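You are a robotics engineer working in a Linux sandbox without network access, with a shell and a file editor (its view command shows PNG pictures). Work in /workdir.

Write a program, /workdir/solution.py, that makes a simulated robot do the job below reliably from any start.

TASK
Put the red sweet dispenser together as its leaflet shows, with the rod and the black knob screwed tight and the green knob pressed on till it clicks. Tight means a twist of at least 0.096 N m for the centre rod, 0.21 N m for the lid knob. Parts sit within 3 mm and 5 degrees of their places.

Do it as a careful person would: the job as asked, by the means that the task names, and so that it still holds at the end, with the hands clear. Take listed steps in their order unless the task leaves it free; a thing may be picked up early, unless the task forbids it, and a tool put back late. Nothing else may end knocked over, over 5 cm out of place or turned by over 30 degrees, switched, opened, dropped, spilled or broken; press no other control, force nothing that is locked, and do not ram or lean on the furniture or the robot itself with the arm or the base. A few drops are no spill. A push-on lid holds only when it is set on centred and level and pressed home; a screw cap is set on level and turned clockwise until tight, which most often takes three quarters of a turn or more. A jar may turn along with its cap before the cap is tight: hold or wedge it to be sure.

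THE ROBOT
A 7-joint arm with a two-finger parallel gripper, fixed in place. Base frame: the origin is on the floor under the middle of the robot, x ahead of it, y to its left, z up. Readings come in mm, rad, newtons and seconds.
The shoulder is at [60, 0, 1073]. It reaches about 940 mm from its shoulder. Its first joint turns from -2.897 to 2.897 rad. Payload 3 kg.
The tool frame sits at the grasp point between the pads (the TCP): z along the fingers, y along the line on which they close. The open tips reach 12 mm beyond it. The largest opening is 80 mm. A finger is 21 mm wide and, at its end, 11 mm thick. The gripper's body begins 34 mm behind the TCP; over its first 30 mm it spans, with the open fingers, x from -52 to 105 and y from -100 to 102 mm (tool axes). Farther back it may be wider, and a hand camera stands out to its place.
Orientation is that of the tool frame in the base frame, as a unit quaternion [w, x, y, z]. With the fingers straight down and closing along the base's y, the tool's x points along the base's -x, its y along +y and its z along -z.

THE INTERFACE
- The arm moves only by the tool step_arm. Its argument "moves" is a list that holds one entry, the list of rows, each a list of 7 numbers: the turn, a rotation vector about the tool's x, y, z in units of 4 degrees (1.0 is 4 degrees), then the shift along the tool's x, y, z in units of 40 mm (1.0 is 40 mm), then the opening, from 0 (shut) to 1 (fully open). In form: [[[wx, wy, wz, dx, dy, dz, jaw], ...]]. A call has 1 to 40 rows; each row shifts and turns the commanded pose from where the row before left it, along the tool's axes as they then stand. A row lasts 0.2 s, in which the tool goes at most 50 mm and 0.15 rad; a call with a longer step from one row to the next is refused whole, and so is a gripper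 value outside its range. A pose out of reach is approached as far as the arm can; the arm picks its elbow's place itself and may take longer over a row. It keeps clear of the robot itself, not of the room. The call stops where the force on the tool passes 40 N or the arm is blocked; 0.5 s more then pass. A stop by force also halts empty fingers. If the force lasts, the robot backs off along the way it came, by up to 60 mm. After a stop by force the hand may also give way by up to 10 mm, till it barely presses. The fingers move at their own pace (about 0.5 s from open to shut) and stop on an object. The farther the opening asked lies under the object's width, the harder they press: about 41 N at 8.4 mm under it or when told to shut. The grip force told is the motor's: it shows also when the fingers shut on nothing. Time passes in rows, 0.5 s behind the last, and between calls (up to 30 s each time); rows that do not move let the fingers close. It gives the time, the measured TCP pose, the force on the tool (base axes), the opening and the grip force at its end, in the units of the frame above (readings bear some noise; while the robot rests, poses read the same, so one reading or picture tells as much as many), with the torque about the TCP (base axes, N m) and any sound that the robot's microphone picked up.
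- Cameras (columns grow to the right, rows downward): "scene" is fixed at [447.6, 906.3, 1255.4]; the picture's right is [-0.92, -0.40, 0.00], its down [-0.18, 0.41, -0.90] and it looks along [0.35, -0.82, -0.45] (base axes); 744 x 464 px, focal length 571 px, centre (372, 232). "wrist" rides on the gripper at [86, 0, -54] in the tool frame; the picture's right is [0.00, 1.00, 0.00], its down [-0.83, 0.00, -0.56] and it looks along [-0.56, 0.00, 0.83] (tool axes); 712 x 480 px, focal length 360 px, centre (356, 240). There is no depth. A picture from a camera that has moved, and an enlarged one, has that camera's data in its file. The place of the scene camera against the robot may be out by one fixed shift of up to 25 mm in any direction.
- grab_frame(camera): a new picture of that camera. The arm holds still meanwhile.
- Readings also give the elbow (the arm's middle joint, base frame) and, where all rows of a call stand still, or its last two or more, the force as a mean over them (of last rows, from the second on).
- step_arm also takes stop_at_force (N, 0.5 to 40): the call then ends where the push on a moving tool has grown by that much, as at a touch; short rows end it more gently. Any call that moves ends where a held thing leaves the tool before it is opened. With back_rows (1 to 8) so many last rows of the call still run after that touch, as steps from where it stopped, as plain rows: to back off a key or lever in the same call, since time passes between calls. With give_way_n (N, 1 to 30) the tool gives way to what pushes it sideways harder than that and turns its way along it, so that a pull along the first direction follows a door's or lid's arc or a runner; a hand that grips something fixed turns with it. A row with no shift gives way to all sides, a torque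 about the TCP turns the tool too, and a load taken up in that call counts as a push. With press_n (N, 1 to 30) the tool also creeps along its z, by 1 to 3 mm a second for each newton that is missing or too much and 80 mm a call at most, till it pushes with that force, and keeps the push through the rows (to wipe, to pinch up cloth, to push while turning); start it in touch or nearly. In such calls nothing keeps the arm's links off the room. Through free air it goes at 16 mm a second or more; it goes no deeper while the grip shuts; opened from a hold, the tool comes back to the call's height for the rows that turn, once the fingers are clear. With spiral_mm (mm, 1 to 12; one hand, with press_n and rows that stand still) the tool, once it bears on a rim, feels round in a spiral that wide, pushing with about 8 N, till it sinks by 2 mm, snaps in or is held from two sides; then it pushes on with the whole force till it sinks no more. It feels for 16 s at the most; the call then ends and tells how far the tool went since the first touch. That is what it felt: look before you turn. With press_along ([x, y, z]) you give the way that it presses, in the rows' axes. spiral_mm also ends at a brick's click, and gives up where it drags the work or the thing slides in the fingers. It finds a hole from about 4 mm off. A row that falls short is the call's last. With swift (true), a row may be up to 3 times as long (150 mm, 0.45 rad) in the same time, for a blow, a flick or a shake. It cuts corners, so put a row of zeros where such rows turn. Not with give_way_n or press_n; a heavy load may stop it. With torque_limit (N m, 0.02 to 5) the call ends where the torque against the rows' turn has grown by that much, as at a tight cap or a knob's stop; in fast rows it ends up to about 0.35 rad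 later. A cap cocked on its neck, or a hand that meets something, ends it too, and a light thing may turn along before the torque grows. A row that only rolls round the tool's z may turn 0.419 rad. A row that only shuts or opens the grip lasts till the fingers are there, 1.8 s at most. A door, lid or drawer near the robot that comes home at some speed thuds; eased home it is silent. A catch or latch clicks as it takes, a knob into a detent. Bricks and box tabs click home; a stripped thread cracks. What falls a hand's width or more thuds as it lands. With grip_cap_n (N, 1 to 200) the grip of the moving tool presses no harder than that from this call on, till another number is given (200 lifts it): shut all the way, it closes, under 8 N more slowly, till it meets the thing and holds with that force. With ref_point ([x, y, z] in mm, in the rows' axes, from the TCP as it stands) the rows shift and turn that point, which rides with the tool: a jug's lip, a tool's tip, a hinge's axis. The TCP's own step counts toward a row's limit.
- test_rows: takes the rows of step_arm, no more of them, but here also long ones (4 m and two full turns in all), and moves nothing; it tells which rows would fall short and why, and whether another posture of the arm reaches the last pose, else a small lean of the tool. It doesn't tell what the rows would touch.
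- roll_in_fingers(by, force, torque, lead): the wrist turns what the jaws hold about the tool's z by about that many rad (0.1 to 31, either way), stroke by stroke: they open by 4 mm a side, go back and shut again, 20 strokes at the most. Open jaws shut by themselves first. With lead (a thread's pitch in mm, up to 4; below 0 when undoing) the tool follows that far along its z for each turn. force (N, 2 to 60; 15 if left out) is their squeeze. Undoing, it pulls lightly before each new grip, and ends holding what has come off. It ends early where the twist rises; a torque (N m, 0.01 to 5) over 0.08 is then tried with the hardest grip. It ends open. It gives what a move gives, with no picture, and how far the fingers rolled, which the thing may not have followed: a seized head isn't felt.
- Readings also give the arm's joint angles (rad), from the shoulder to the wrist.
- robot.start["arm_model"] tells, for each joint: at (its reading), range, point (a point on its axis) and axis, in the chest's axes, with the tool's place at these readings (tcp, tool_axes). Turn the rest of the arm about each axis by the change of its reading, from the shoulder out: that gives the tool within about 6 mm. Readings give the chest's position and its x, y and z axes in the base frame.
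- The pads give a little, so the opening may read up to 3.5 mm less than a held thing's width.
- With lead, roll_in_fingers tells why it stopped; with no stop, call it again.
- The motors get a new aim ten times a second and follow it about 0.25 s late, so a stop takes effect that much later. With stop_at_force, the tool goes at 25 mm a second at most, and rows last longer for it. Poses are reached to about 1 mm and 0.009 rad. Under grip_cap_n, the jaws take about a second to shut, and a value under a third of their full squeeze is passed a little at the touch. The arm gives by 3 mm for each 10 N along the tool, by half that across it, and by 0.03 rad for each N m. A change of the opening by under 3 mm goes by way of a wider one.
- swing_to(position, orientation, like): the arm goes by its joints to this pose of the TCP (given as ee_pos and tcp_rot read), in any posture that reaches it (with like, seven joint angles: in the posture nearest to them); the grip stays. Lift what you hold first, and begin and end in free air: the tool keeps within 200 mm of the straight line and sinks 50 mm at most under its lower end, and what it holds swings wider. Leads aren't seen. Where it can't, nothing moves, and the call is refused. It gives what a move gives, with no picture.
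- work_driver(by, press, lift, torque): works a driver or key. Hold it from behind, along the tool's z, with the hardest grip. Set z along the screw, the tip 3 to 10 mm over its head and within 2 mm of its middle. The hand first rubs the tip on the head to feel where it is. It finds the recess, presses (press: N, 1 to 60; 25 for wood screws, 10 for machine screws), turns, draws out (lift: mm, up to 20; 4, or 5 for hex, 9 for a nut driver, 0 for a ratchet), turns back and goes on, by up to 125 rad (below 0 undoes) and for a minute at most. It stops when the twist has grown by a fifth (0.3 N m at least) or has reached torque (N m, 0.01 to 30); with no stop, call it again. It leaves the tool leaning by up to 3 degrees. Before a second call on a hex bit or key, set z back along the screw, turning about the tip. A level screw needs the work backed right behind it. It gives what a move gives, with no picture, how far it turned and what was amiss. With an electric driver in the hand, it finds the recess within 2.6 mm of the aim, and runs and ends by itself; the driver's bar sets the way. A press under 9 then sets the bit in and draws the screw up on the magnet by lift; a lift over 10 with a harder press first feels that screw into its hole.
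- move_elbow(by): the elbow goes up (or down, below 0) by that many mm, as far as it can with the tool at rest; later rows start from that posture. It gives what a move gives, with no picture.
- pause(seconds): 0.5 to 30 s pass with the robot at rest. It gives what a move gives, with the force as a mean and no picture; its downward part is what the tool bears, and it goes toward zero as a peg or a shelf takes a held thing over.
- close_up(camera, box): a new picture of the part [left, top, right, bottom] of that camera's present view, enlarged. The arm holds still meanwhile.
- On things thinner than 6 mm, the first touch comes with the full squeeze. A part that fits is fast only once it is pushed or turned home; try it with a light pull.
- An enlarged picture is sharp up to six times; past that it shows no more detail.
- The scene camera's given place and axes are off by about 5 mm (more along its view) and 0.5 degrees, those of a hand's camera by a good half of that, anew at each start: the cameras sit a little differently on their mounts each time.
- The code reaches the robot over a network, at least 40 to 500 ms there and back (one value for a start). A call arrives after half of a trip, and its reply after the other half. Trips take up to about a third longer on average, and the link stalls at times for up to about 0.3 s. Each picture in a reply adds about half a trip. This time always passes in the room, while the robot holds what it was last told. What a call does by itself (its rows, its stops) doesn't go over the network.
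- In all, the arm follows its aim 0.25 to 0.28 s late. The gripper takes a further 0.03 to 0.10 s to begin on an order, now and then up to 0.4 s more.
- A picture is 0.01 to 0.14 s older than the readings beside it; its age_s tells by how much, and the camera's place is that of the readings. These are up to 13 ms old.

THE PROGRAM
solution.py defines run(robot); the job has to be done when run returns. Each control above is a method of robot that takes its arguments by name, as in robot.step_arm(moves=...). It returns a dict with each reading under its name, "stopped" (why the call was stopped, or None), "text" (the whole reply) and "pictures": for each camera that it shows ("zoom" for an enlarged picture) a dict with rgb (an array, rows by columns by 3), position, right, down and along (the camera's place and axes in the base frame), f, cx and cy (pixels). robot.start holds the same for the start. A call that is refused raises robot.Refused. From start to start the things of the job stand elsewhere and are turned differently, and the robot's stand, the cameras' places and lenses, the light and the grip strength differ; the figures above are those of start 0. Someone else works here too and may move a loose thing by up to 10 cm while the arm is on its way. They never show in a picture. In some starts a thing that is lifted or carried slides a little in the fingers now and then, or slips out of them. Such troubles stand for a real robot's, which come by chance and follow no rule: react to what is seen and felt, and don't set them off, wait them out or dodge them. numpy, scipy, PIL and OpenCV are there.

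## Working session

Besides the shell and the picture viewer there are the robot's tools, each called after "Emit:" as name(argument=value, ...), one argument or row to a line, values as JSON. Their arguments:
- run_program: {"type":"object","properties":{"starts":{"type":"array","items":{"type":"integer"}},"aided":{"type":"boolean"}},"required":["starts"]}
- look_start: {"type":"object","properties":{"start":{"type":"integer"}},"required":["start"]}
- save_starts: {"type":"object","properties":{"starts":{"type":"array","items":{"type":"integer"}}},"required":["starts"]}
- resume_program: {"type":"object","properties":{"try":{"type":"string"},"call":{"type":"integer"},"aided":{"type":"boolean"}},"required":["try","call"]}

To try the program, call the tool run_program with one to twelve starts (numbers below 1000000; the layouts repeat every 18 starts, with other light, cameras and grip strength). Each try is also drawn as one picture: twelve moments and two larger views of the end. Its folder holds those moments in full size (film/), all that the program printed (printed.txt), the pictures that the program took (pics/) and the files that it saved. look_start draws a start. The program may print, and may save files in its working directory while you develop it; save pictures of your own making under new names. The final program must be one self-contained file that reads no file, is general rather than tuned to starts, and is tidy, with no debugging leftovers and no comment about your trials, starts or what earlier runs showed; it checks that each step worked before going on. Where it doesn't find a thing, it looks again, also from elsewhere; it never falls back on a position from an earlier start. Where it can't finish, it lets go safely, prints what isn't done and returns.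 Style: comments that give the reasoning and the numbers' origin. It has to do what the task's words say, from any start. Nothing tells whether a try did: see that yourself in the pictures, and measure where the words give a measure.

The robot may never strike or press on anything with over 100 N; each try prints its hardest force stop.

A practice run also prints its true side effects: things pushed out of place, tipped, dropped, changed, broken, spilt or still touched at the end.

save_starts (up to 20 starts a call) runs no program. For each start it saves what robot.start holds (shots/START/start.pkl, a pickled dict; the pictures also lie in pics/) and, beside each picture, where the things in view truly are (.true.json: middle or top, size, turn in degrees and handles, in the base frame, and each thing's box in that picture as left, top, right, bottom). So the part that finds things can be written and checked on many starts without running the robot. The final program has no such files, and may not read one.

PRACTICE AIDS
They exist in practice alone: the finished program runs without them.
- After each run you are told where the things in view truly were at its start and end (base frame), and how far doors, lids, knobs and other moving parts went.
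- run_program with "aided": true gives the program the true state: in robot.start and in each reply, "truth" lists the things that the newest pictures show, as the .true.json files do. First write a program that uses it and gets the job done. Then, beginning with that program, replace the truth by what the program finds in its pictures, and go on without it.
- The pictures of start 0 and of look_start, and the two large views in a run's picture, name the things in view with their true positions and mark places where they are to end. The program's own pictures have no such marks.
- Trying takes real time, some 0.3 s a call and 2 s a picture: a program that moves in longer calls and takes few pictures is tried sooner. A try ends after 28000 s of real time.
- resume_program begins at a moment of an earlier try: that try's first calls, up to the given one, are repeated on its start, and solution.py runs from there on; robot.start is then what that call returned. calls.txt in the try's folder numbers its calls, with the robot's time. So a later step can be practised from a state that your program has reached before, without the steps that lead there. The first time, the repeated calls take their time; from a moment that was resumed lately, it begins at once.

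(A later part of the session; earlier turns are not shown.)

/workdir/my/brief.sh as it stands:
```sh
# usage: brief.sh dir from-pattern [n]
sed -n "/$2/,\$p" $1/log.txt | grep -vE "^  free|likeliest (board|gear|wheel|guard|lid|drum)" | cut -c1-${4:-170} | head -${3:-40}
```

```bash
cd /workdir; head -330 src/f_job.py
```

```text
# ---------------------------------------------------------------- the job

PITCH = 1.25        # both threads are M8
FINGER_ROOM = 9.0   # between each open finger and the part on the way down
HOVER = 50.0        # above the grip: the fingertips are then clear of the tallest stud
CRAMPED = 2.5       # the cost of a grip with only a few mm round both fingers and hand
GIVE = 0.3          # mm for each N along the tool, from the data sheet


def raised(tools, by):
    """Tool poses moved upward, but square to the closing line so that the fingers pass the part."""
    tools = np.array(tools)
    closing = tools[..., :3, 1]
    tools[..., :3, 3] += by * unit(UP - closing * closing[..., 2:])
    return tools


class Job(Scene):
    """Picks the parts up one by one and puts them in their places."""

    def __init__(self, arm):
        super().__init__(arm)
        self.missed = []        # tool poses of grips that didn't work
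        self.moved = []         # the parts that have been stood aside

    # ---- choosing grips

    def awkwardness(self, poses, opening, obstacles, rises, least=0.5):
        """For tool poses and those above them: 0 with room all round, infinite where they don't fit."""
        poses = np.array(poses)
        points = hand_points(opening)
        body, fingers = points[:len(HAND)], points[len(HAND):]
        around = [o for o in obstacles if o[0] is not TABLE]
        _, _, skew, roll, _ = posture(poses)
        cost = 0.1 * abs(roll) + 4 * skew
        for rise in rises:
            live = np.flatnonzero(np.isfinite(cost))
            if not len(live):
                break
            above = raised(poses[live], rise)
            rooms = np.array([clearance(above, body, obstacles), clearance(above, fingers, around),
                              clearance(above, fingers, [(TABLE, self.places[TABLE])])])
            cramped = (1 - rooms[:2] / [[20], [8]]).clip(0).sum(0) / len(rises)
            cost[live] += np.where(rooms.min(0) > least, 2 * cramped, np.inf)
        return cost

    def best_seating(self, part, grip, least=0.5):
        """(cost, pose, room for a clockwise stroke) of the part's best turn in its seat."""
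        seats = [self.site @ part.seat @ s for s in ([np.eye(4)] if part.shape is GUARD else spins(10))]
        cost = self.awkwardness(np.array(seats) @ grip, part.width + 8, self.things(part.shape),
                                (0, part.entry - part.seat[2, 3] + 8, HOVER, HOVER + 25), least)
        strokes = np.cumprod([np.roll(np.isfinite(cost), k) for k in range(1, 31)], 0).sum(0) * 10 * DEG
        if part.torque:
            # A screw may be let go only once it has caught, so its first stroke should be long.
            cost = np.where(strokes > 2, cost + 0.5 * (300 * DEG - strokes), np.inf)
        return cost.min(), seats[cost.argmin()], strokes[cost.argmin()]

    def free_spots(self, shape):
        """Places on the table, each with its cost: the more room and the nearer the dispenser, the better."""
        spots, chosen = self.table_spots(30), []
        spots = spots[self.inset(spots) > 80]
        room = np.min([other.distance(carry(inverse(place), spots + 5 * UP))
                       for other, place in self.things(TABLE, shape)], 0) - shape.radius
        cost = (0.1 * length(spots - self.site[:3, 3]) - room.clip(max=70)) / 40
        for k in np.argsort(cost):
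            if room[k] > 0 and len(chosen) < 8 and (length(spots[chosen] - spots[k]) > 50).all():
                chosen.append(k)
        if not chosen:
            raise Setback("the table is too full")
        return spots[chosen], cost[chosen] - cost[chosen[0]]

    def best_parking(self, part, grip, least=0.5):
        """(cost, pose) for putting the part on a free spot of the table.

        It may be let go at under half the slant at which it would tip over. The hand
        can turn it by about a right angle at a time, so what can't be stood up is laid
        on its side, where it can be gripped from its top's end; or at least it is moved.
        """
        shape, obstacles = part.shape, self.things(part.shape)
        spots, spot_costs = self.free_spots(shape)
        for slant in [*np.arange(0, 0.45 * shape.tipping, 12 * DEG), *[90 * DEG, 102 * DEG] * shape.tall,
                      *[np.pi] * (shape is not ROD)]:
            attitudes = [spin @ shift(z=2 * (slant > 1)) @ settled(shape, turn(*angle * grip[:3, 1]))
                         for spin in spins(30) for angle in {slant, -slant}]
            stands = np.array([shift(*spot) @ attitude for spot in spots for attitude in attitudes])
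            cost = (5 * slant + np.repeat(spot_costs, len(attitudes))
                    + self.awkwardness(stands @ grip, part.width + 8, obstacles, (0, HOVER), least))
            if np.isfinite(cost.min()):
                break
        live = np.flatnonzero(np.isfinite(cost))
        if len(live) and 1 < slant < 3:
            lying = [nearest_rest(shape, stand, self.site[2, 3]) for stand in stands[live]]
            cost[live] += np.min([self.awkwardness([self.grip_at(part, pose, yaw, lean) for pose in lying],
                                                   part.width + 2 * FINGER_ROOM, obstacles, (0, HOVER))
                                  for yaw, lean in ((0, 45 * DEG), (np.pi, -45 * DEG))], 0).clip(max=5)
        return cost.min(), stands[cost.argmin()]

    def grip_at(self, part, pose, yaw, lean, roll=0.0, offset=(0, 0, 0)):
        """A tool pose on the part. It leans about the line on which the fingers close.

        A round grip allows any such lean. The drum's axis is kept on the side
        where the hand bulges less, and a rod that lies is held near its middle.
        """
        if tilt(pose) > 135 * DEG:
            pose = flipped(part.shape, pose)
        floor = ROD.middle[2] - 12 if part.shape is ROD and tilt(pose) > 45 * DEG else part.floor
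        height = floor + 1.5 + 11.5 * np.cos(lean) + 10.5 * abs(np.sin(lean))
        tool = pose @ turn(z=yaw) @ shift(*offset) @ shift(0, part.wall, height) @ hand(0, lean) @ turn(x=roll)
        # On a part that lies, the fingertips are drawn back from the table, by 8 mm at most.
        lowest = tool[2, 3] + 11.5 * tool[2, 2] - 10.5 * abs(tool[2, 0])
        return shift(z=np.clip(self.site[2, 3] + 2 - lowest, 0, 8)) @ tool

    def regret(self, tools):
        """The cost of trying again what has failed."""
        return np.array([2.0 * sum(apart(tool, old) < 20 and length(rotvec(inverse(tool) @ old)) < 0.4
                                   for old in self.missed) for tool in tools])

    def choose_grip(self, part, pose, ending):
        """(cost, tool pose) of the grip that best suits both where the part is and where it goes."""
        # A screw is started by turning the hand round it, which needs a nearly upright hand.
        screwing = part.torque and ending == self.best_seating
        best = (np.inf, None)
        for lean in sorted(np.arange(-90, 91, 5) * DEG, key=abs):
            leaning = abs(lean) * (5 if screwing else 1.5)
            if leaning > best[0] or abs(lean) > tilt(pose) + (11 if screwing else 61) * DEG:
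                break
            tools = [self.grip_at(part, pose, yaw, lean) for yaw in np.arange(0, 360, 10) * DEG]
            cost = leaning + self.regret(tools) + self.awkwardness(
                tools, part.width + 2 * FINGER_ROOM, self.things(part.shape), (0, 20, HOVER))
            # Only the guard isn't round, so that it matters where round it the grip is.
            for k in np.argsort(cost)[:len(cost) if part.shape is GUARD else 1]:
                if cost[k] < best[0]:
                    total = cost[k] + ending(part, inverse(pose) @ tools[k])[0]
                    best = min(best, (total, tools[k]), key=lambda b: b[0])
        LOG("grip", part.name, ending.__name__, round(best[0], 2), best[1] is not None and polar(best[1]) / (DEG, 1, 1, DEG, DEG, DEG))
        return best

    def cramped_grip(self, part, pose):
        """(tool pose, opening) for a part that is hemmed in: a search for the grip with most room.

        A low part may be gripped high, a little askew, and off centre, so that the
        closing fingers drag it along; 7 mm of it stay between the pads.
        """
        low = part.shape.middle[2] < 20
        spare = min(2 * part.shape.middle[2] - part.floor - 8.5, 9)
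        # Yaw, lean, roll, and the offsets along the pads, along the closing line and upward.
        limits = np.array([np.inf, 45 * DEG + np.arcsin(length(pose[:2, 2]).clip(max=1)), 15 * DEG * low, 5, min(18, 36 - part.width / 2) * low, spare])
        obstacles = [(other, place) for other, place in self.things(part.shape, TABLE)
                     if other.distance(carry(inverse(place), pose[:3, 3])) < 250]
        random = np.random.default_rng(len(self.missed))

        def opening(x):
            return part.width + 2 * abs(x[4]) + 8 + 20 * abs(x[2])

        def rated(x):
            x = x.clip(-limits, limits)
            x[5] = np.clip(x[5], 0, max(spare - part.width / 2 * abs(x[2]), 0))
            tool, points = self.grip_at(part, pose, *x[:3], x[3:]), hand_points(opening(x))
            room = min(clearance([raised(tool, rise) for rise in (0, 20, HOVER)], points, obstacles).min(),
                       clearance([tool], points, [(TABLE, self.places[TABLE])])[0] + 3)
            return min(room, 8) - length(x[2:] * (4, 0.1, 0.04, 0.1)) - self.regret([tool])[0], room, x, tool

        sizes = np.r_[np.pi, limits[1:]]
        found = [rated(random.uniform(-1, 1, 6) * sizes) for _ in range(600)]
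        for scale in (0.3, 0.25, 0.2, 0.15, 0.1, 0.07):
            found = sorted(found, key=lambda f: -f[0])[:20]
            found += [rated(f[2] + scale * random.normal(size=6) * sizes * (0.2, 0.5, 1, 1, 1, 1))
                      for f in found for _ in range(10)]
        _, room, x, tool = max(found, key=lambda f: f[0])
        LOG("cramped", part.name, round(room, 1), x / (DEG, DEG, DEG, 1, 1, 1), polar(tool) / (DEG, 1, 1, DEG, DEG, DEG))
        if room < -1:
            raise Setback("no grip suits it")
        return tool, opening(x)

    # ---- holding

    def holds(self, part):
        """The pads give by up to 3.5 mm; shut on nothing they read 0."""
        return max(part.width - 4.5, 0.8) < self.arm.width < part.width + 3

    def last_look(self, part):
        """Where the part is now, in case it was moved while the arm was on its way."""
        shape, pose, hiders = part.shape, self.places[part.shape], self.hiders(part.shape)
        views = [self.arm.look(carry(pose, shape.middle), shape.radius + 15)]
        if unhidden(carry(pose, shape.hull), views[0].eye, hiders).mean() < 0.5:
            LOG("last look hidden")
            return pose
        seen = best_match(shape, [pose], views, grid(6, 0.5), 0.5, hiders)[1]
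        seen = fit(shape, seen, views, spread(shape, sliding(seen) / 2), hiders, (1, 0.8, 0.6, 0.6))
        score = match(shape, seen, views, slack=0.6, hiders=hiders)[0]
        SNAP(self, "last look", part, views, seen)
        LOG("last look", round(score, 2), show(inverse(pose) @ seen)[[0, 1, 5]], TRUE(part, seen))
        # A part that has toppled matches less well; an empty place scores under 0.3.
        if score < (0.38 if tilt(pose) > 6 * DEG else part.sure):
            raise Setback("it isn't where it was")
        return seen

    def take_hold(self, part, tool, opening=None):
        """Grips the part with the tool at this pose."""
        arm, shape = self.arm, part.shape
        grip = inverse(self.places[shape]) @ tool
        self.missed.append(tool)        # until it has worked
        self.go(raised(tool, HOVER))
        pose = self.places[shape] = self.last_look(part)
        arm.grip(opening or part.width + 2 * FINGER_ROOM)
        arm.follow([raised(pose @ grip, 25), pose @ grip], 4, stop_at_force=5)
        if apart(arm.pose, pose @ grip) > 3:
            LOG("  met", show(inverse(pose @ grip) @ arm.pose), arm.force)
            raise Setback("the fingers met something")
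        arm.grip(0)
        LOG("gripped", arm.width, arm.reply["grip_force"], arm.force, show(inverse(pose @ grip) @ arm.pose))
        if not self.holds(part):
            raise Setback("the fingers didn't shut on it")
        self.missed.pop()
        # The pads square and centre what they grip.
        held = inverse(arm.pose) @ pose
        point = carry(held, grip[2, 3] * UP)
        squared = swing(held[:3, 2], unit(held[:3, 2] * (1, 0, 1)))
        self.load = (shape, shift(point[0], -part.wall, point[2]) @ squared @ shift(*-point) @ held)
        del self.places[shape]
        self.check_load(part, lifted=False)

    def lift(self, part, height):
        """Tells whether the part came up. None weighs 3 N, and 11 N would lift the dispenser."""
        start = self.arm.aim
        free = self.move(part, [shift(z=height) @ start], 4, stop_at_force=6)
        if not free:
            self.move(part, [start], 2, stop_at_force=6)
        return free

    def check_load(self, part, lifted=True):
        """Looks whether the part has slid in the fingers; returns the picture."""
        arm, shape = self.arm, part.shape
        if not self.holds(part):
            raise Setback("it slipped out of the fingers")
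        pose, hiders = arm.pose @ self.load[1], self.hiders(shape, BASE, *(p.shape for p in self.fitted))
        view = arm.look(carry(pose, shape.middle), shape.radius + 60)
        pose = arm.pose @ self.load[1]
        SNAP(self, "load", part, [view], pose)
        # Between two pads it can only shift along them and pivot, and mostly it just sinks.
        # One picture shows depth poorly, so the wider a guess is, the better it has to fit.
        shifts = grid(15, 1, arm.pose[:3, 0], arm.pose[:3, 2])
        sunk = -np.arange(16)[:, None] * UP
        pivots = [arm.pose @ turn(y=a * DEG) @ self.load[1] for a in range(-30, 31, 2)]
        guesses = [(0.07, [pose], sunk[:1]), (0.13, [pose], shifts[lifted | (abs(shifts[:, 2]) < 1.5)])]
        if lifted:
            guesses += [(0.08, [pose], sunk), (0.13, pivots, sunk), (0.18, pivots, shifts)]
        best = max(match(shape, pose, [view], slack=0.4, hiders=hiders)[0], part.sure - 0.1)
        scores, was = [best], self.load[1]
        for handicap, poses, tried in guesses:
            guess = best_match(shape, poses, [view], tried, 0.6, hiders)[1]
            for _ in range(2):
                guess = fit(shape, guess, [view], spread(shape, FREE / 2), hiders, (1.5, 1.2, 1, 0.8, 0.6))
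            score = match(shape, guess, [view], slack=0.4, hiders=hiders)[0]
            if score - handicap > best:
                best, self.load = score - handicap, (shape, inverse(arm.pose) @ guess)
            scores.append(score)
        LOG("  in hand", np.array(scores), show(self.load[1] @ inverse(was)).round(1), TRUE(part, arm.pose @ self.load[1], arm.pose), "SLID" * int(was is not self.load[1]))
        return view

    def release(self, part):
        """Opens just enough for the narrow well, and draws the hand up."""
        arm = self.arm
        if self.load:
            self.places[part.shape], self.load = arm.pose @ self.load[1], None
        if arm.width < part.width + 5:
            arm.grip(part.width + 8)
        arm.follow([raised(arm.aim, HOVER)], 5, stop_at_force=8)
        if clearance([arm.aim], hand_points(80), self.things(), np.inf)[0] > 0:
            arm.grip(80)

    def set_down(self, part):
        """Puts the held part on the table, to be gripped anew."""
        self.check_load(part)
        grip = inverse(self.load[1])
        cost, stand = self.best_parking(part, grip, least=-1.5)
        if not np.isfinite(cost):
            raise Setback("there is no place to put it down")
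        self.go(shift(z=30) @ stand @ grip)
        self.check_load(part)
        self.move(part, [shift(z=5) @ stand @ inverse(self.load[1])], 4, stop_at_force=4)
        self.move(part, [shift(z=-10) @ self.arm.aim], 0.8, stop_at_force=2.5)
        LOG("  set down", show(inverse(self.site) @ self.arm.pose @ self.load[1]), self.arm.force)
        self.ease(part)
        self.release(part)
        self.places[part.shape] = nearest_rest(part.shape, stand, self.site[2, 3])

    # ---- putting in

    def foot(self):
        """The held part's foot, in the dispenser's frame."""
        return carry(inverse(self.site) @ self.arm.pose, self.load[1][:3, 3])

    def move(self, part, poses, *steps, **options):
        """Follows poses with the part in the hand; tells whether nothing stopped it."""
        whole = self.arm.follow(poses, *steps, **options)
        if not self.holds(part):
            raise Setback("it slipped out of the fingers")
        return whole

    def bring(self, part):
        """Holds the part just over its seat, level and centred; returns the room for a stroke."""
        # The cup waits a little in front of its place, clear of the chute.
        hover = shift(*(-6 if part.shape is CUP else 0) * self.site[:3, 0]
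                      + (part.entry - part.seat[2, 3] + 18) * UP)
        doubted = False
        for _ in range(6):
            held, site = self.load[1], self.site
            # The hand's model has margins of 1 mm and more, which a slide may use up.
            cost, seat, stroke = self.best_seating(part, inverse(held), least=-1)
            if not np.isfinite(cost):
                raise Setback("it can't be put in as it is held")
            self.go(hover @ seat @ inverse(held))
            if not self.track_dispenser([self.check_load(part)]) and not doubted:
                self.recover_dispenser()
                doubted = True
            elif self.load[1] is held and apart(self.site, site) < 2:
                return stroke
        raise Setback("it keeps sliding in the fingers")

    def centre(self, part, place):
        """Brings the foot over this place, 2 mm above the entry.

        Only by shifts: a turn, however small, would leave the hand up to half a degree off.
        """
        for height in (4, 3, 2):
            miss = np.r_[place, part.entry + height] - self.foot()
            self.move(part, [shift(*self.site[:3, :3] @ miss) @ self.arm.aim], 2, stop_at_force=5)
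            LOG("  centred", self.foot())
```

```bash
cd /workdir; tail -n +331 src/f_job.py; cat my/debug.py
```

```text
    def lower(self, part, height, step, force):
        """Lowers the foot to this height, or till it bears on something; returns its height."""
        self.move(part, [shift(z=height - self.foot()[2]) @ self.arm.aim], step, stop_at_force=force)
        LOG("  lowered", self.foot(), self.arm.force, bool(self.arm.reply["stopped"]))
        return self.foot()[2]

    def press(self, part, force, rows, **options):
        """Pushes straight down, however the hand leans; returns the foot's height."""
        self.move(part, [self.arm.aim], rest=rows, press_n=force,
                  press_along=(-self.arm.aim[2, :3]).tolist(), **options)
        LOG("  press", force, options, self.foot(), self.arm.force, self.arm.reply["moment"], self.arm.reply["stopped"], EXTRA(self.arm.reply))
        return self.foot()[2]

    def ease(self, part):
        """Takes the push off."""
        self.move(part, [shift(z=GIVE * max(self.arm.force[2], 0)) @ self.arm.aim], 1)

    def find_snag(self, part):
        """Lifts the part off what it bears on; returns the level direction from its axis to that.

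        The place follows from how the force and the torque on the tool change.
        """
        arm = self.arm
        self.press(part, 3.5, 6)
        tool, foot = arm.pose[:3, 3], carry(arm.pose, self.load[1][:3, 3])
        force, moment = arm.force, np.array(arm.reply["moment"])
        self.move(part, [shift(z=4) @ arm.aim], 2, rest=3)
        force, moment = force - arm.force, 1000 * (moment - arm.reply["moment"])
        snag = tool + np.cross(force, moment) / max(force @ force, 1)
        snag += force * (foot - snag)[2] / max(force[2], 1)
        LOG("  snag", force, (self.site[:3, :3].T @ (snag - foot)).round(), self.foot())
        return unit((self.site[:3, :3].T @ (snag - foot))[:2])

    def is_down(self, part):
        return self.foot()[2] < part.seat[2, 3] + 1.8

    def slide_on(self, part):
        """For the parts that chamfers guide over the post or the rod."""
        depth = part.seat[2, 3]
        self.centre(part, part.seat[:2, 3])
        self.lower(part, depth - 2, 1.5, 5)
        for options in ({}, {}, {"spiral_mm": 3}):
            if part.shape is GUARD and self.foot()[2] < depth + 5:
                self.clear_keys(part)
            if not self.is_down(part):
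                self.press(part, 8, 12, **options)
        return self.is_down(part)

    def clear_keys(self, part):
        """Two keys, 3 mm high, leave the guard 4 degrees each way: it is turned off the one it is on."""
        for _ in range(4):
            if not self.is_down(part):
                side = np.sign(self.find_snag(part)[1])
                axis = shift(*carry(self.arm.pose, self.load[1][:3, 3]))
                self.move(part, [axis @ turn(z=side * 4 * DEG) @ inverse(axis) @ self.arm.aim], 2, 0.02)
                self.lower(part, part.seat[2, 3] - 2, 0.8, 4)

    def sink_drum(self, part):
        """Its recess has half a mm of play and no chamfer: a ring of places is tried round it.

        Once it is well inside, it settles level by itself when it is let go.
        """
        depth = part.seat[2, 3]
        for place in [(0, 0)] + [0.9 * np.array([np.cos(a), np.sin(a)]) for a in np.arange(5) * 144 * DEG]:
            self.centre(part, place)
            if self.lower(part, depth - 2, 0.6, 3) < depth + 4:
                if not self.is_down(part):
                    self.press(part, 6, 8)
                return True
        return False

    def stand_cup(self, part):
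        """The chute overhangs its place by 1.5 mm, so it goes down in front, within the ring's play."""
        place, depth = part.seat[:2, 3], part.seat[2, 3]
        self.centre(part, place - (1.5, 0))
        if self.lower(part, depth + 1, 1, 4) < depth + 3:
            self.move(part, [shift(*self.site[:3, :2] @ (place - self.foot()[:2])) @ self.arm.aim], 1,
                      stop_at_force=3)
            self.lower(part, depth - 2, 0.6, 3)
        return self.is_down(part)

    def snap_on(self, part):
        """Presses till the click and no harder, since a hard push also pries it sideways."""
        arm = self.arm
        arm.heard = ""
        self.centre(part, part.seat[:2, 3])
        self.lower(part, part.seat[2, 3] - 3, 0.8, 5)
        for force, options in [(8, {}), (12, {"spiral_mm": 3}), (20, {})]:
            if "snap" not in arm.heard:
                self.press(part, force, 8, **options)
        return "snap" in arm.heard.split("pop")[-1]

    def start_thread(self, part, stroke):
        """Turns the part onto its stud in one stroke, then tries it with a light pull."""
        arm = self.arm
        self.centre(part, part.seat[:2, 3])
        self.lower(part, part.thread - 4, 0.8, 4)
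        if self.press(part, 4, 6) > part.thread + 2.5:      # it stands on the stud's end
            if self.press(part, 5, 8, spiral_mm=3) > part.thread + 2.5:
                return False
        axis = shift(*carry(arm.pose, self.load[1][:3, 3]))
        stroke = min(stroke, ROLL_LIMITS[1] - 0.3 - arm.reply["joint angles"][6])
        turned = [axis @ shift(z=-PITCH * a / 2 / np.pi) @ turn(z=-a) @ inverse(axis) @ arm.aim
                  for a in np.linspace(0, stroke, 38)[1:]]
        self.move(part, turned, turn_step=0.145, press_n=4, press_along=(-arm.aim[2, :3]).tolist())
        LOG("  stroke", stroke, self.foot(), arm.force, arm.reply["stopped"], arm.reply["moment"])
        self.ease(part)
        start = arm.aim
        fast = not self.move(part, [shift(z=5) @ start], 0.4, stop_at_force=3)
        LOG("  pull", self.foot(), arm.force, fast)
        if fast:
            self.move(part, [start], 1)
        return fast

    def tighten(self, part):
        """Rolls the started part in the upright hand till the twist is reached."""
        arm = self.arm
        axis = carry(inverse(self.site) @ arm.pose, self.load[1][:3, 3])
        arm.grip(part.width + 12)
        self.places[part.shape], self.load = self.site @ shift(*axis), None
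        arm.follow([self.site @ shift(*axis + (part.floor + 13) * UP)
                    @ hand(heading(inverse(self.site) @ arm.aim @ DOWN))], 2)
        for _ in range(6):
            arm.take(arm.robot.roll_in_fingers(by=31, force=15, torque=part.torque, lead=PITCH))
            arm.jaw = arm.width / 80
            LOG("  roll", show(inverse(self.site) @ arm.pose @ DOWN), arm.reply["stopped"], EXTRA(arm.reply), arm.reply["time"])
            if "rose to the torque" in (arm.reply["stopped"] or ""):
                return
            if arm.width < part.width / 2:
                raise Setback("it fell off its thread")
        raise Setback("it doesn't get tight")

    def insert(self, part):
        """Puts the held part in, lifting it off and looking anew where it doesn't go."""
        way_in = {DRUM: self.sink_drum, GREEN_KNOB: self.snap_on, CUP: self.stand_cup}
        for attempt in range(3):
            if attempt:
                self.check_load(part)
                self.recover_dispenser()
            stroke = self.bring(part)
            if part.torque:
                if self.start_thread(part, stroke):
                    return self.tighten(part)
            elif way_in.get(part.shape, self.slide_on)(part):
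                return self.ease(part)
            LOG("  AGAIN")
            if not self.lift(part, part.entry + 10 - self.foot()[2]):       # it has caught after all
                return self.tighten(part) if part.torque else None
        raise Setback("it doesn't go in")

    def is_seated(self, part):
        """Looks whether the part sits within 2.5 mm and 4.5 degrees, if need be from other sides."""
        shape = part.shape
        self.places[shape] = self.site @ part.seat
        views = [self.arm.look()]
        for attempt in range(2):
            if attempt:
                self.recover_dispenser()
                views.append(self.look_at(shape, self.site @ part.seat, views, margin=60))
            else:
                self.track_dispenser(views)
            seat, hiders = self.site @ part.seat, self.hiders(shape)
            SNAP(self, "seated", part, views, seat)
            pose = fit(shape, seat, views, spread(shape, FREE / 2), hiders, (3, 2, 1.5, 1, 0.8, 0.6))
            score = match(shape, pose, views, slack=0.7, hiders=hiders)[0]
            LOG("seated", part.name, round(score, 2), show(inverse(seat) @ pose), TRUE(part, pose), self.arm.reply["time"])
            rise = (carry(pose, shape.hull) - carry(seat, shape.hull))[:, 2]
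            if (score > part.sure + 0.1 and apart(pose, seat) < 2.5 and abs(rise).max() < 3
                    and length(rotvec(inverse(seat) @ pose)) < 4.5 * DEG):
                del self.places[shape]
                return True
        return False

    # ---- the steps

    def free_hand(self, part):
        """Brings the hand back to free air, empty."""
        arm = self.arm
        if self.load and self.holds(part):
            return self.set_down(part)
        if self.load:       # what slipped out is sought below the hand
            self.places[part.shape] = nearest_rest(part.shape, arm.pose @ self.load[1], self.site[2, 3])
            self.load = None
        if clearance([arm.aim], self.bulk(), self.things(), np.inf)[0] < 10:
            self.release(part)

    def move_aside(self, part):
        """Stands the part upright on a free spot, or at least brings it nearer to that."""
        pose = self.places[part.shape]
        cost, tool = self.choose_grip(part, pose, self.best_parking)
        if cost < CRAMPED + 4 * tilt(pose) + 6 * (tilt(pose) > 1):
            self.take_hold(part, tool)
        else:
            self.take_hold(part, *self.cramped_grip(part, pose))
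        if not self.lift(part, 40):
            self.release(part)
            raise Setback("it doesn't come up")
        self.set_down(part)
        self.moved.append(part)

    def put_in(self, part):
        """A part that leans, lies, or can't well be gripped as its seat needs, is stood elsewhere first."""
        pose = self.locate(part)
        cost, tool = self.choose_grip(part, pose, self.best_seating) if tilt(pose) < 6 * DEG else (np.inf, None)
        if tool is None or cost > CRAMPED + 1 + 2 * self.moved.count(part):
            self.move_aside(part)
            raise Setback("it can't be gripped as its seat needs")
        self.take_hold(part, tool)
        if self.lift(part, 40):
            self.insert(part)
        elif part.torque and length(self.foot()[:2]) < 3:       # it is on its thread already
            self.tighten(part)
        self.release(part)
        if not self.is_seated(part):
            raise Setback("it isn't in its place")
        self.fitted.append(part)

    def shut_in(self, part):
        """Whether the dispenser, once it is tall, may keep the hand from the part."""
        if part.shape not in self.places:
            return True
        before = PARTS[:PARTS.index(part)]
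        then = Job(self.arm)
        then.fitted = before
        then.places = {shape: pose for shape, pose in self.places.items()
                       if all(shape is not p.shape for p in before)}
        pose = self.places[part.shape]
        # Its radius, 59 mm, and the reach of the hand or the forearm's plate, 135 mm, come to under 220 mm.
        return apart(pose, self.site) < 220 and then.choose_grip(part, pose, then.best_parking)[0] > CRAMPED

    def fetch_out(self, part):
        self.locate(part)
        if self.shut_in(part):
            self.move_aside(part)

    def persist(self, step, part, attempts):
        """Does the step; after a setback it frees the hand and begins anew from what it sees."""
        for _ in range(attempts):
            try:
                if self.load:
                    self.free_hand(part)
                return step(part)
            except Setback as setback:
                LOG("SETBACK", part.name, setback, self.arm.width, show(inverse(self.site) @ self.arm.pose)[:3], self.arm.reply["time"])
                trouble = setback
                with suppress(Setback):
                    self.free_hand(part)
        raise Setback(f"{part.name}: {trouble}")

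    def work(self):
        first = self.find_dispenser()
        self.find_furniture([first])
        self.measure_dispenser()
        views = [first] + self.survey()
        self.find_furniture(views)
        LOG("furniture", show(inverse(self.site) @ self.places[TABLE]), LEAFLET in self.places and show(inverse(self.site) @ self.places[LEAFLET]))
        self.note_all(views)
        for k, part in enumerate(PARTS):
            if part.shape is ROD:       # from here on the dispenser is tall
                for later in filter(self.shut_in, PARTS[k + 1:]):
                    # Should this fail, the part gets another chance in its turn.
                    with suppress(Setback):
                        self.persist(self.fetch_out, later, 3)
            self.persist(self.put_in, part, 10)

    def withdraw(self):
        """Ends with the hand empty and well clear."""
        for part in PARTS:
            if self.load and self.load[0] is part.shape:
                # With no place for it, it is let down onto whatever is below.
                self.arm.follow([shift(z=-300) @ self.arm.aim], 4, stop_at_force=3)
                self.release(part)
        if BASE in self.places:
            with suppress(Setback):
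                self.go(overview(bearing(self.site[:3, 3])))


def run(robot):
    job = Job(Arm(robot))
    try:
        job.work()
        print("The dispenser is put together.")
    except (Setback, robot.Refused) as trouble:
        print(f"Not done: {', '.join(p.name for p in PARTS if p not in job.fitted)} ({trouble}).")
    job.withdraw()


np.set_printoptions(precision=2, suppress=True, linewidth=200, legacy="1.25")
_log = open("log.txt", "w")
def LOG(*a):
    if a[0] != "  free": print(*a, file=_log, flush=True)
def show(T): return np.r_[T[:3, 3], rotvec(T) / DEG]
def EXTRA(r): return [l[:150] for l in r['text'].split('\n') if l.split(':')[0] not in ('time','ee_pos','tcp_rot','force','moment','grip_width','grip_force','joint angles','elbow','chest position','chest axes','mean force','truth','stops so far','elbow') and not l.startswith(('joints allow','stopped'))]
NAMES = {p.shape: p.name for p in PARTS} | {BOARD: "board"}
import pickle as _pickle
_snaps = open("snaps.pkl", "wb")
_truth = {}
_TN = {'gear': 'drive gear', 'wheel': 'portion wheel', 'guard': 'guard plate', 'drum': 'dispenser drum', 'lid': 'dispenser lid', 'cup': 'catch cup', 'rod': 'centre rod', 'black knob': 'lid knob', 'green knob': 'turning knob'}
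_H = {'gear': 20, 'wheel': 26, 'guard': 15, 'drum': 110, 'lid': 24, 'cup': 34, 'rod': 127.5, 'black knob': 20, 'green knob': 24}
_View_init = View.__init__
def _init(self, picture, error, opening=None):
    _View_init(self, picture, error, opening)
    self.key = (np.array(picture["position"]), picture["f"], picture["cx"], opening)
View.__init__ = _init
class _Spy:
    def __init__(self, robot): self._r = robot; self.start = robot.start; self.Refused = robot.Refused; self.n = 0
    def __getattr__(self, name):
        def call(**k):
            r = getattr(self._r, name)(**k); self.n += 1
            if name == "step_arm" and "press_n" in k and not _truth.get("_said"): LOG("keys", list(r)); _truth["_said"] = 1
            if r.get("pictures") and r.get("truth"):
                _s = _truth.get('_said'); _truth.clear(); _truth['_said'] = _s; t = r["truth"]; t = t.get("things", t) if isinstance(t, dict) else t
                _truth.update({x["name"]: x for x in t if isinstance(x, dict) and "name" in x})
            if any(w in r["text"].lower() for w in ("sound", "heard", "thud", "click", "crack")) or (r.get("stopped") and "changed by as much" not in r["stopped"]):
                LOG("    [%d %s]" % (self.n, name), r.get("stopped"), EXTRA(r))
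            return r
        return call
def TRUE(part, pose, axes=np.eye(4)):
    t = _truth.get(_TN[part.name])
    if not t: return "-"
    mid = carry(pose, (-12 * (part.shape is GUARD), 0, _H[part.name] / 2))
    return "true" + str((axes[:3, :3].T @ (np.array(t["centre"]) - mid)).round(1)) + (" tilt %s" % t["tilt"] if t.get("tilt") else "")
def SNAP(job, tag, part, views, pose):
    _pickle.dump(dict(tag=tag, part=part and part.name, views=[v.key for v in views], pose=pose, error=job.arm.error.copy(), tool=job.arm.pose,
        places={NAMES.get(s, "base" if s is BASE else "table" if s is TABLE else "leaflet" if s is LEAFLET else "shelving"): p for s, p in job.places.items()},
        fitted=[p.name for p in job.fitted], load=job.load and job.load[1], truth=dict(_truth), call=job.arm.robot.n), _snaps); _snaps.flush()
_run = run
def run(robot):
    _run(_Spy(robot))
```

```bash
cd /workdir; for d in runs/030_*; do echo "== $d"; grep -c "joints differ" $d/log.txt; grep -c " sway" $d/log.txt;  grep -c "swing refused" $d/log.txt; grep -E "^(TURNED|RESULT|SETBACK|NOT FLIPPED)" $d/log.txt | cut -c1-150; done
```

```text
== runs/030_start55
3
0
0
TURNED cup 80 160.4
NOT FLIPPED
SETBACK cup stood 79.6 [-123.64 -142.19   81.97] 259.5
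RESULT cup upright 0 271.7
SETBACK rod there is no free way 16.8 [  79.05 -292.86  149.5 ] 305.3
TURNED rod 25 384.7
SETBACK rod stood 79.9 [ 49.77 321.79 123.89] 472.8
RESULT rod upright 0 480.5
== runs/030_start57
7
0
0
TURNED cup 80 176.9
SETBACK cup it isn't to be seen 79.7 [-222.56  137.43  166.22] 552.4
SETBACK cup it isn't to be seen 79.7 [-210.93  260.88  166.34] 936.5
NOT FLIPPED
RESULT cup upright 85 936.5
TURNED rod 25 994.3
SETBACK rod stood 79.9 [-101.68 -334.68   67.49] 1064.3
SETBACK rod stood 80.1 [ 249.36 -318.18  118.41] 1134.0
RESULT rod upright 0 1143.6
== runs/030_start58
12
2
0
TURNED black knob 80 152.2
NOT FLIPPED
SETBACK black knob stood 80.1 [-126.63 -105.37   73.54] 271.5
RESULT black knob upright 0 280.2
TURNED cup 80 350.9
SETBACK cup it isn't to be seen 80.0 [-51.17  62.93 178.77] 748.0
SETBACK cup it isn't to be seen 80.0 [-221.49 -113.28  190.31] 1145.9
NOT FLIPPED
RESULT cup upright 86 1145.9
TURNED rod 25 1206.4
SETBACK rod stood 80.2 [-126.67 -317.84   66.98] 1274.2
SETBACK rod stood 79.8 [-135.17 -319.99  117.97] 1346.4
RESULT rod upright 0 1354.0
== runs/030_start63
7
10
0
TURNED black knob 80 182.3
NOT FLIPPED
SETBACK black knob it slipped out of the fingers 0.0 [ 20.73 319.43  57.81] 267.8
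RESULT black knob upright 0 279.1
TURNED cup 80 357.3
NOT FLIPPED
SETBACK cup stood 79.7 [-123.64 -141.01   85.61] 477.8
RESULT cup upright 0 486.8
SETBACK rod it slipped out of the fingers 0.0 [ -67.08 -334.48  133.51] 531.5
SETBACK rod the held thing left the tool; the commanded pose is now the measured one 0.0 [-159.95 -306.9   102.4 ] 594.6
RESULT rod FAILED rod: the held thing left the tool; the commanded pose is now the measured one
```

```bash
cd /workdir; sh my/brief.sh runs/030_start57 "TURNED cup" 30 200; echo; sh my/brief.sh runs/030_start58 "TURNED cup" 24 200; echo; grep -h "joints differ" runs/030_*/log.txt | head -30
```

```text
TURNED cup 80 176.9
  likeliest cup [(0.8, [-124.0, -97.0, 26.0], 88), (0.8, [-124.0, -97.0, 26.0], 88), (0.65, [-144.0, -258.0, 26.0], 88)]
  joints differ [-0.83 -0.04 -0.    2.53  0.    0.65  1.29] [-0.981, -0.035, 0.152, 2.52, 0.007, 0.656, 1.281]
inspect cup 0.48 0.58 [-123.98  -96.83   26.22] 88 true[ 1.2 -0.4 -0.7] tilt 85
  joints differ [-0.83 -0.04 -0.    2.53  0.    0.65  1.29] [-0.981, -0.035, 0.152, 2.522, 0.007, 0.656, 1.278]
  likeliest cup [(0.66, [-107.0, -186.0, 34.0], 180), (0.63, [-107.0, -185.0, 34.0], 180), (0.63, [-125.0, -116.0, 0.0], 0)]
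inspect cup 0.53 0.37 [-102.04 -186.92   33.8 ] 180 true[36.6 67.7  9.4] tilt 85
  joints differ [-0.77  0.04 -0.    2.06  0.    1.04 -0.72] [-0.641, 0.038, -0.131, 2.059, 0.007, 1.04, -0.717]
  likeliest green knob [(0.93, [93.0, -373.0, 0.0], 0), (0.93, [93.0, -373.0, 0.0], 0), (0.33, [90.0, -382.0, 0.0], 0)]
  likeliest black knob [(0.92, [-12.0, -297.0, 0.0], 0), (0.92, [-12.0, -297.0, 0.0], 0), (0.59, [-156.0, 169.0, 0.0], 0)]
  likeliest rod [(0.73, [101.0, -280.0, 12.0], 0), (0.73, [101.0, -280.0, 12.0], 0), (0.37, [-54.0, -44.0, 0.0], 0)]
  likeliest cup [(0.54, [-175.0, 313.0, 0.0], 0), (0.54, [-176.0, 312.0, 0.0], 0), (0.53, [-156.0, 169.0, 0.0], 0)]
  likeliest cup [(0.76, [-36.0, 214.0, 26.0], 88), (0.75, [-151.0, 184.0, 0.0], 0), (0.73, [-179.0, 164.0, 26.0], 88)]
inspect cup 0.67 0.43 [-179.4   306.13    0.  ] 0 true[-257.2 -335.8    9.2] tilt 85
  likeliest cup [(0.76, [-172.0, 190.0, 0.0], 0), (0.76, [-172.0, 190.0, 0.0], 0), (0.71, [-172.0, 189.0, 34.0], 180)]
inspect cup 0.46 0.29 [-170.9  188.7    0. ] 0 true[-180.2 -246.7    9.2] tilt 85
  likeliest green knob [(0.85, [94.0, -373.0, 0.0], 0), (0.85, [93.0, -372.0, 0.0], 0), (0.33, [88.0, -378.0, 0.0], 0)]
  likeliest black knob [(0.91, [-11.0, -297.0, 0.0], 0), (0.91, [-11.0, -297.0, 0.0], 0), (0.65, [-156.0, 174.0, 0.0], 0)]
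  likeliest rod [(0.72, [102.0, -280.0, 12.0], 0), (0.72, [102.0, -280.0, 12.0], 0), (0.42, [-109.0, -127.0, 0.0], 0)]
  likeliest cup [(0.72, [-149.0, 169.0, 0.0], 0), (0.71, [-149.0, 169.0, 0.0], 0), (0.71, [-149.0, 170.0, 0.0], 0)]
  likeliest cup [(0.82, [-154.0, 170.0, 34.0], 180), (0.82, [-155.0, 171.0, 34.0], 180), (0.82, [-155.0, 171.0, 34.0], 180)]
inspect cup 0.7 0.43 [-154.92  173.74   33.8 ] 180 true[-180.9 -224.8    9.4] tilt 85
  likeliest cup [(0.73, [-168.0, 174.0, 0.0], 0), (0.73, [-168.0, 174.0, 0.0], 0), (0.71, [-166.0, 173.0, 0.0], 0)]
  joints differ [-0.49  0.05  0.02  2.5   0.47  0.6  -1.8 ] [-0.389, 0.052, -0.082, 2.498, 0.482, 0.604, -1.813]
inspect cup 0.7 0.37 [-159.58  174.55   33.8 ] 180 true[-178.2 -228.7    9.4] tilt 85
  joints differ [-0.58  0.03  0.    2.34  0.03  0.75 -0.94] [-0.408, 0.031, -0.176, 2.337, 0.044, 0.754, -0.946]
  likeliest green knob [(0.92, [94.0, -373.0, 0.0], 0), (0.92, [94.0, -373.0, 0.0], 0), (0.3, [86.0, -377.0, 0.0], 0)]
  likeliest black knob [(0.93, [-11.0, -297.0, 0.0], 0), (0.93, [-11.0, -297.0, 0.0], 0), (0.54, [-157.0, 169.0, 0.0], 0)]
  likeliest rod [(0.61, [101.0, -280.0, 12.0], 0), (0.6, [101.0, -280.0, 12.0], 0), (0.41, [-130.0, 301.0, 0.0], 0)]
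  likeliest cup [(0.67, [-149.0, 172.0, 0.0], 0), (0.67, [-149.0, 172.0, 0.0], 0), (0.67, [-149.0, 172.0, 0.0], 0)]

TURNED cup 80 350.9
  likeliest cup [(0.71, [-29.0, -201.0, 34.0], 180), (0.71, [-29.0, -199.0, 34.0], 180), (0.68, [-34.0, -205.0, 0.0], 0)]
inspect cup 0.56 0.33 [ -34.23 -202.45   33.8 ] 180 true[ -12.8 -110.1    8.7] tilt 86
  likeliest cup [(0.62, [37.0, -153.0, 26.0], 88), (0.62, [-47.0, -183.0, 34.0], 180), (0.6, [-46.0, -181.0, 34.0], 180)]
inspect cup 0.22 0.29 [  27.07 -143.13   35.07] 73 true[ -26.8 -205.6  -14.4] tilt 86
  likeliest green knob [(0.95, [102.0, -396.0, 0.0], 0), (0.95, [102.0, -396.0, 0.0], 0), (0.95, [102.0, -396.0, 0.0], 0)]
  likeliest black knob [(0.89, [-122.0, -105.0, 0.0], 0), (0.89, [-122.0, -105.0, 0.0], 0), (0.75, [-54.0, 109.0, 0.0], 0)]
  likeliest rod [(0.72, [99.0, -277.0, 12.0], 0), (0.37, [160.0, 71.0, 0.0], 0), (0.37, [160.0, 155.0, 0.0], 0)]
  likeliest cup [(0.76, [-135.0, -265.0, 26.0], 88), (0.74, [-135.0, -262.0, 26.0], 88), (0.67, [-115.0, -267.0, 34.0], 180)]
  likeliest cup [(0.72, [-116.0, -270.0, 34.0], 180), (0.71, [-115.0, -271.0, 34.0], 180), (0.69, [-105.0, -272.0, 26.0], 88)]
inspect cup 0.56 0.41 [-115.13 -269.98   33.8 ] 180 true[-3.4 -5.1  8.7] tilt 86
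  likeliest cup [(0.61, [-125.0, -276.0, 0.0], 0), (0.58, [-183.0, -152.0, 26.0], 88), (0.53, [-48.0, -194.0, 34.0], 180)]
inspect cup 0.54 0.36 [-116.28 -271.34   33.8 ] 180 true[-3.5 -3.4  8.7] tilt 86
  joints differ [ 0.43 -0.08  0.    2.29 -0.01  0.8   0.04] [0.541, -0.079, -0.11, 2.29, -0.014, 0.798, 0.047]
  joints differ [ 0.14  0.02 -0.    2.25 -0.3   0.72  1.06] [0.353, 0.014, -0.213, 2.251, -0.291, 0.721, 1.054]
  likeliest green knob [(0.94, [102.0, -396.0, 0.0], 0), (0.94, [102.0, -396.0, 0.0], 0), (0.94, [102.0, -396.0, 0.0], 0)]
  likeliest black knob [(0.92, [-123.0, -105.0, 0.0], 0), (0.92, [-123.0, -105.0, 0.0], 0), (0.76, [-54.0, 110.0, 0.0], 0)]
  likeliest rod [(0.72, [99.0, -276.0, 12.0], 0), (0.42, [174.0, 172.0, 0.0], 0), (0.38, [-27.0, 245.0, 0.0], 0)]
  likeliest cup [(0.59, [-40.0, -192.0, 0.0], 0), (0.56, [-113.0, -266.0, 0.0], 0), (0.55, [-113.0, -268.0, 0.0], 0)]
  likeliest cup [(0.55, [-29.0, -170.0, 0.0], 0), (0.54, [-31.0, -172.0, 34.0], 180), (0.53, [54.0, -93.0, 26.0], 88)]
inspect cup 0.17 0.29 [ -25.45 -172.45    0.  ] 0 true[   2.3 -137.5    8.5] tilt 86
  likeliest cup [(0.62, [69.0, -85.0, 26.0], 88), (0.6, [-41.0, -174.0, 34.0], 180), (0.59, [-40.0, -173.0, 34.0], 180)]
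inspect cup 0.41 0.25 [ 69.15 -64.92  43.73] 104 true[  27.4 -276.2  -14. ] tilt 86
  likeliest green knob [(0.82, [102.0, -396.0, 0.0], 0), (0.82, [102.0, -396.0, 0.0], 0), (0.82, [102.0, -396.0, 0.0], 0)]

  joints differ [-0.37 -0.06 -0.02  2.6   0.46  0.61 -1.81] [-0.485, -0.059, 0.094, 2.606, 0.48, 0.609, -1.82]
  joints differ [-0.18  0.04 -0.    2.38 -0.14  0.9  -0.47] [-0.387, 0.04, 0.208, 2.379, -0.154, 0.906, -0.466]
  joints differ [-0.4  -0.05 -0.02  2.6   0.46  0.61 -1.81] [-0.244, -0.054, -0.176, 2.601, 0.452, 0.604, -1.806]
  joints differ [-0.52 -0.01 -0.    2.22  0.03  0.97  0.42] [-0.387, -0.003, -0.133, 2.217, 0.026, 0.979, 0.421]
  joints differ [-0.83 -0.04 -0.    2.53  0.    0.65  1.29] [-0.981, -0.035, 0.152, 2.52, 0.007, 0.656, 1.281]
  joints differ [-0.83 -0.04 -0.    2.53  0.    0.65  1.29] [-0.981, -0.035, 0.152, 2.522, 0.007, 0.656, 1.278]
  joints differ [-0.77  0.04 -0.    2.06  0.    1.04 -0.72] [-0.641, 0.038, -0.131, 2.059, 0.007, 1.04, -0.717]
  joints differ [-0.49  0.05  0.02  2.5   0.47  0.6  -1.8 ] [-0.389, 0.052, -0.082, 2.498, 0.482, 0.604, -1.813]
  joints differ [-0.58  0.03  0.    2.34  0.03  0.75 -0.94] [-0.408, 0.031, -0.176, 2.337, 0.044, 0.754, -0.946]
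  joints differ [-0.36 -0.05  0.02  2.6  -0.43  0.43  1.13] [-0.492, -0.049, 0.152, 2.601, -0.421, 0.436, 1.124]
  joints differ [0.75 0.1  0.   1.88 0.   1.6  0.  ] [0.623, 0.098, 0.129, 1.885, -0.009, 1.593, 0.012]
  joints differ [ 0.3   0.05 -0.03  2.54 -0.5   0.56  1.82] [0.475, 0.054, -0.199, 2.539, -0.483, 0.555, 1.813]
  joints differ [ 0.17 -0.02 -0.    2.6   0.12  0.62  0.81] [-0.031, -0.021, 0.201, 2.597, 0.122, 0.62, 0.815]
  joints differ [-0.01  0.38 -0.06  2.58  0.1  -0.16  0.01] [0.005, 0.379, -0.096, 2.576, -0.012, -0.162, 0.112]
  joints differ [ 0.43 -0.08  0.    2.29 -0.01  0.8   0.04] [0.541, -0.079, -0.11, 2.29, -0.014, 0.798, 0.047]
  joints differ [ 0.14  0.02 -0.    2.25 -0.3   0.72  1.06] [0.353, 0.014, -0.213, 2.251, -0.291, 0.721, 1.054]
  joints differ [ 0.63 -0.    0.    2.47  0.15  0.86  0.43] [0.506, 0.0, 0.126, 2.473, 0.147, 0.859, 0.428]
  joints differ [0.94 0.04 0.   2.42 0.14 0.88 0.43] [0.813, 0.042, 0.127, 2.419, 0.136, 0.874, 0.433]
  joints differ [ 0.28 -0.01  0.    2.04 -0.13  1.28 -0.57] [0.073, -0.003, 0.201, 2.035, -0.124, 1.285, -0.578]
  joints differ [0.62 0.14 0.   1.83 0.   1.61 0.  ] [0.52, 0.141, 0.105, 1.829, -0.012, 1.606, 0.007]
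  joints differ [ 1.01 -0.06  0.    2.59 -0.    0.62 -1.29] [0.813, -0.063, 0.195, 2.588, 0.017, 0.614, -1.306]
  joints differ [ 0.19 -0.05  0.    2.22 -0.03  1.07 -0.28] [0.037, -0.049, 0.154, 2.224, -0.028, 1.068, -0.278]
  joints differ [-0.31 -0.01  0.    2.12  0.    1.03  1.42] [-0.037, -0.012, -0.269, 2.121, 0.0, 1.031, 1.422]
  joints differ [-0.05 -0.01  0.    2.12  0.    1.03  0.  ] [0.091, -0.01, -0.138, 2.119, 0.002, 1.031, -0.005]
  joints differ [-0.03  0.05 -0.02  2.5  -0.47  0.6   1.8 ] [-0.194, 0.052, 0.138, 2.496, -0.48, 0.606, 1.803]
  joints differ [-0.14 -0.08 -0.02  2.67  0.46  0.76  0.45] [-0.033, -0.079, -0.131, 2.672, 0.442, 0.754, 0.457]
  joints differ [-0.16 -0.02 -0.01  2.7   0.55  0.54 -2.09] [-0.305, -0.026, 0.14, 2.704, 0.555, 0.543, -2.096]
  joints differ [-0.48 -0.08  0.01  2.53 -0.15  0.87 -0.47] [-0.337, -0.082, -0.138, 2.534, -0.168, 0.869, -0.454]
  joints differ [-0.48  0.15  0.    2.6  -0.    0.39 -1.  ] [-0.44, 0.103, -0.065, 2.674, 0.023, 0.367, 0.75]
```

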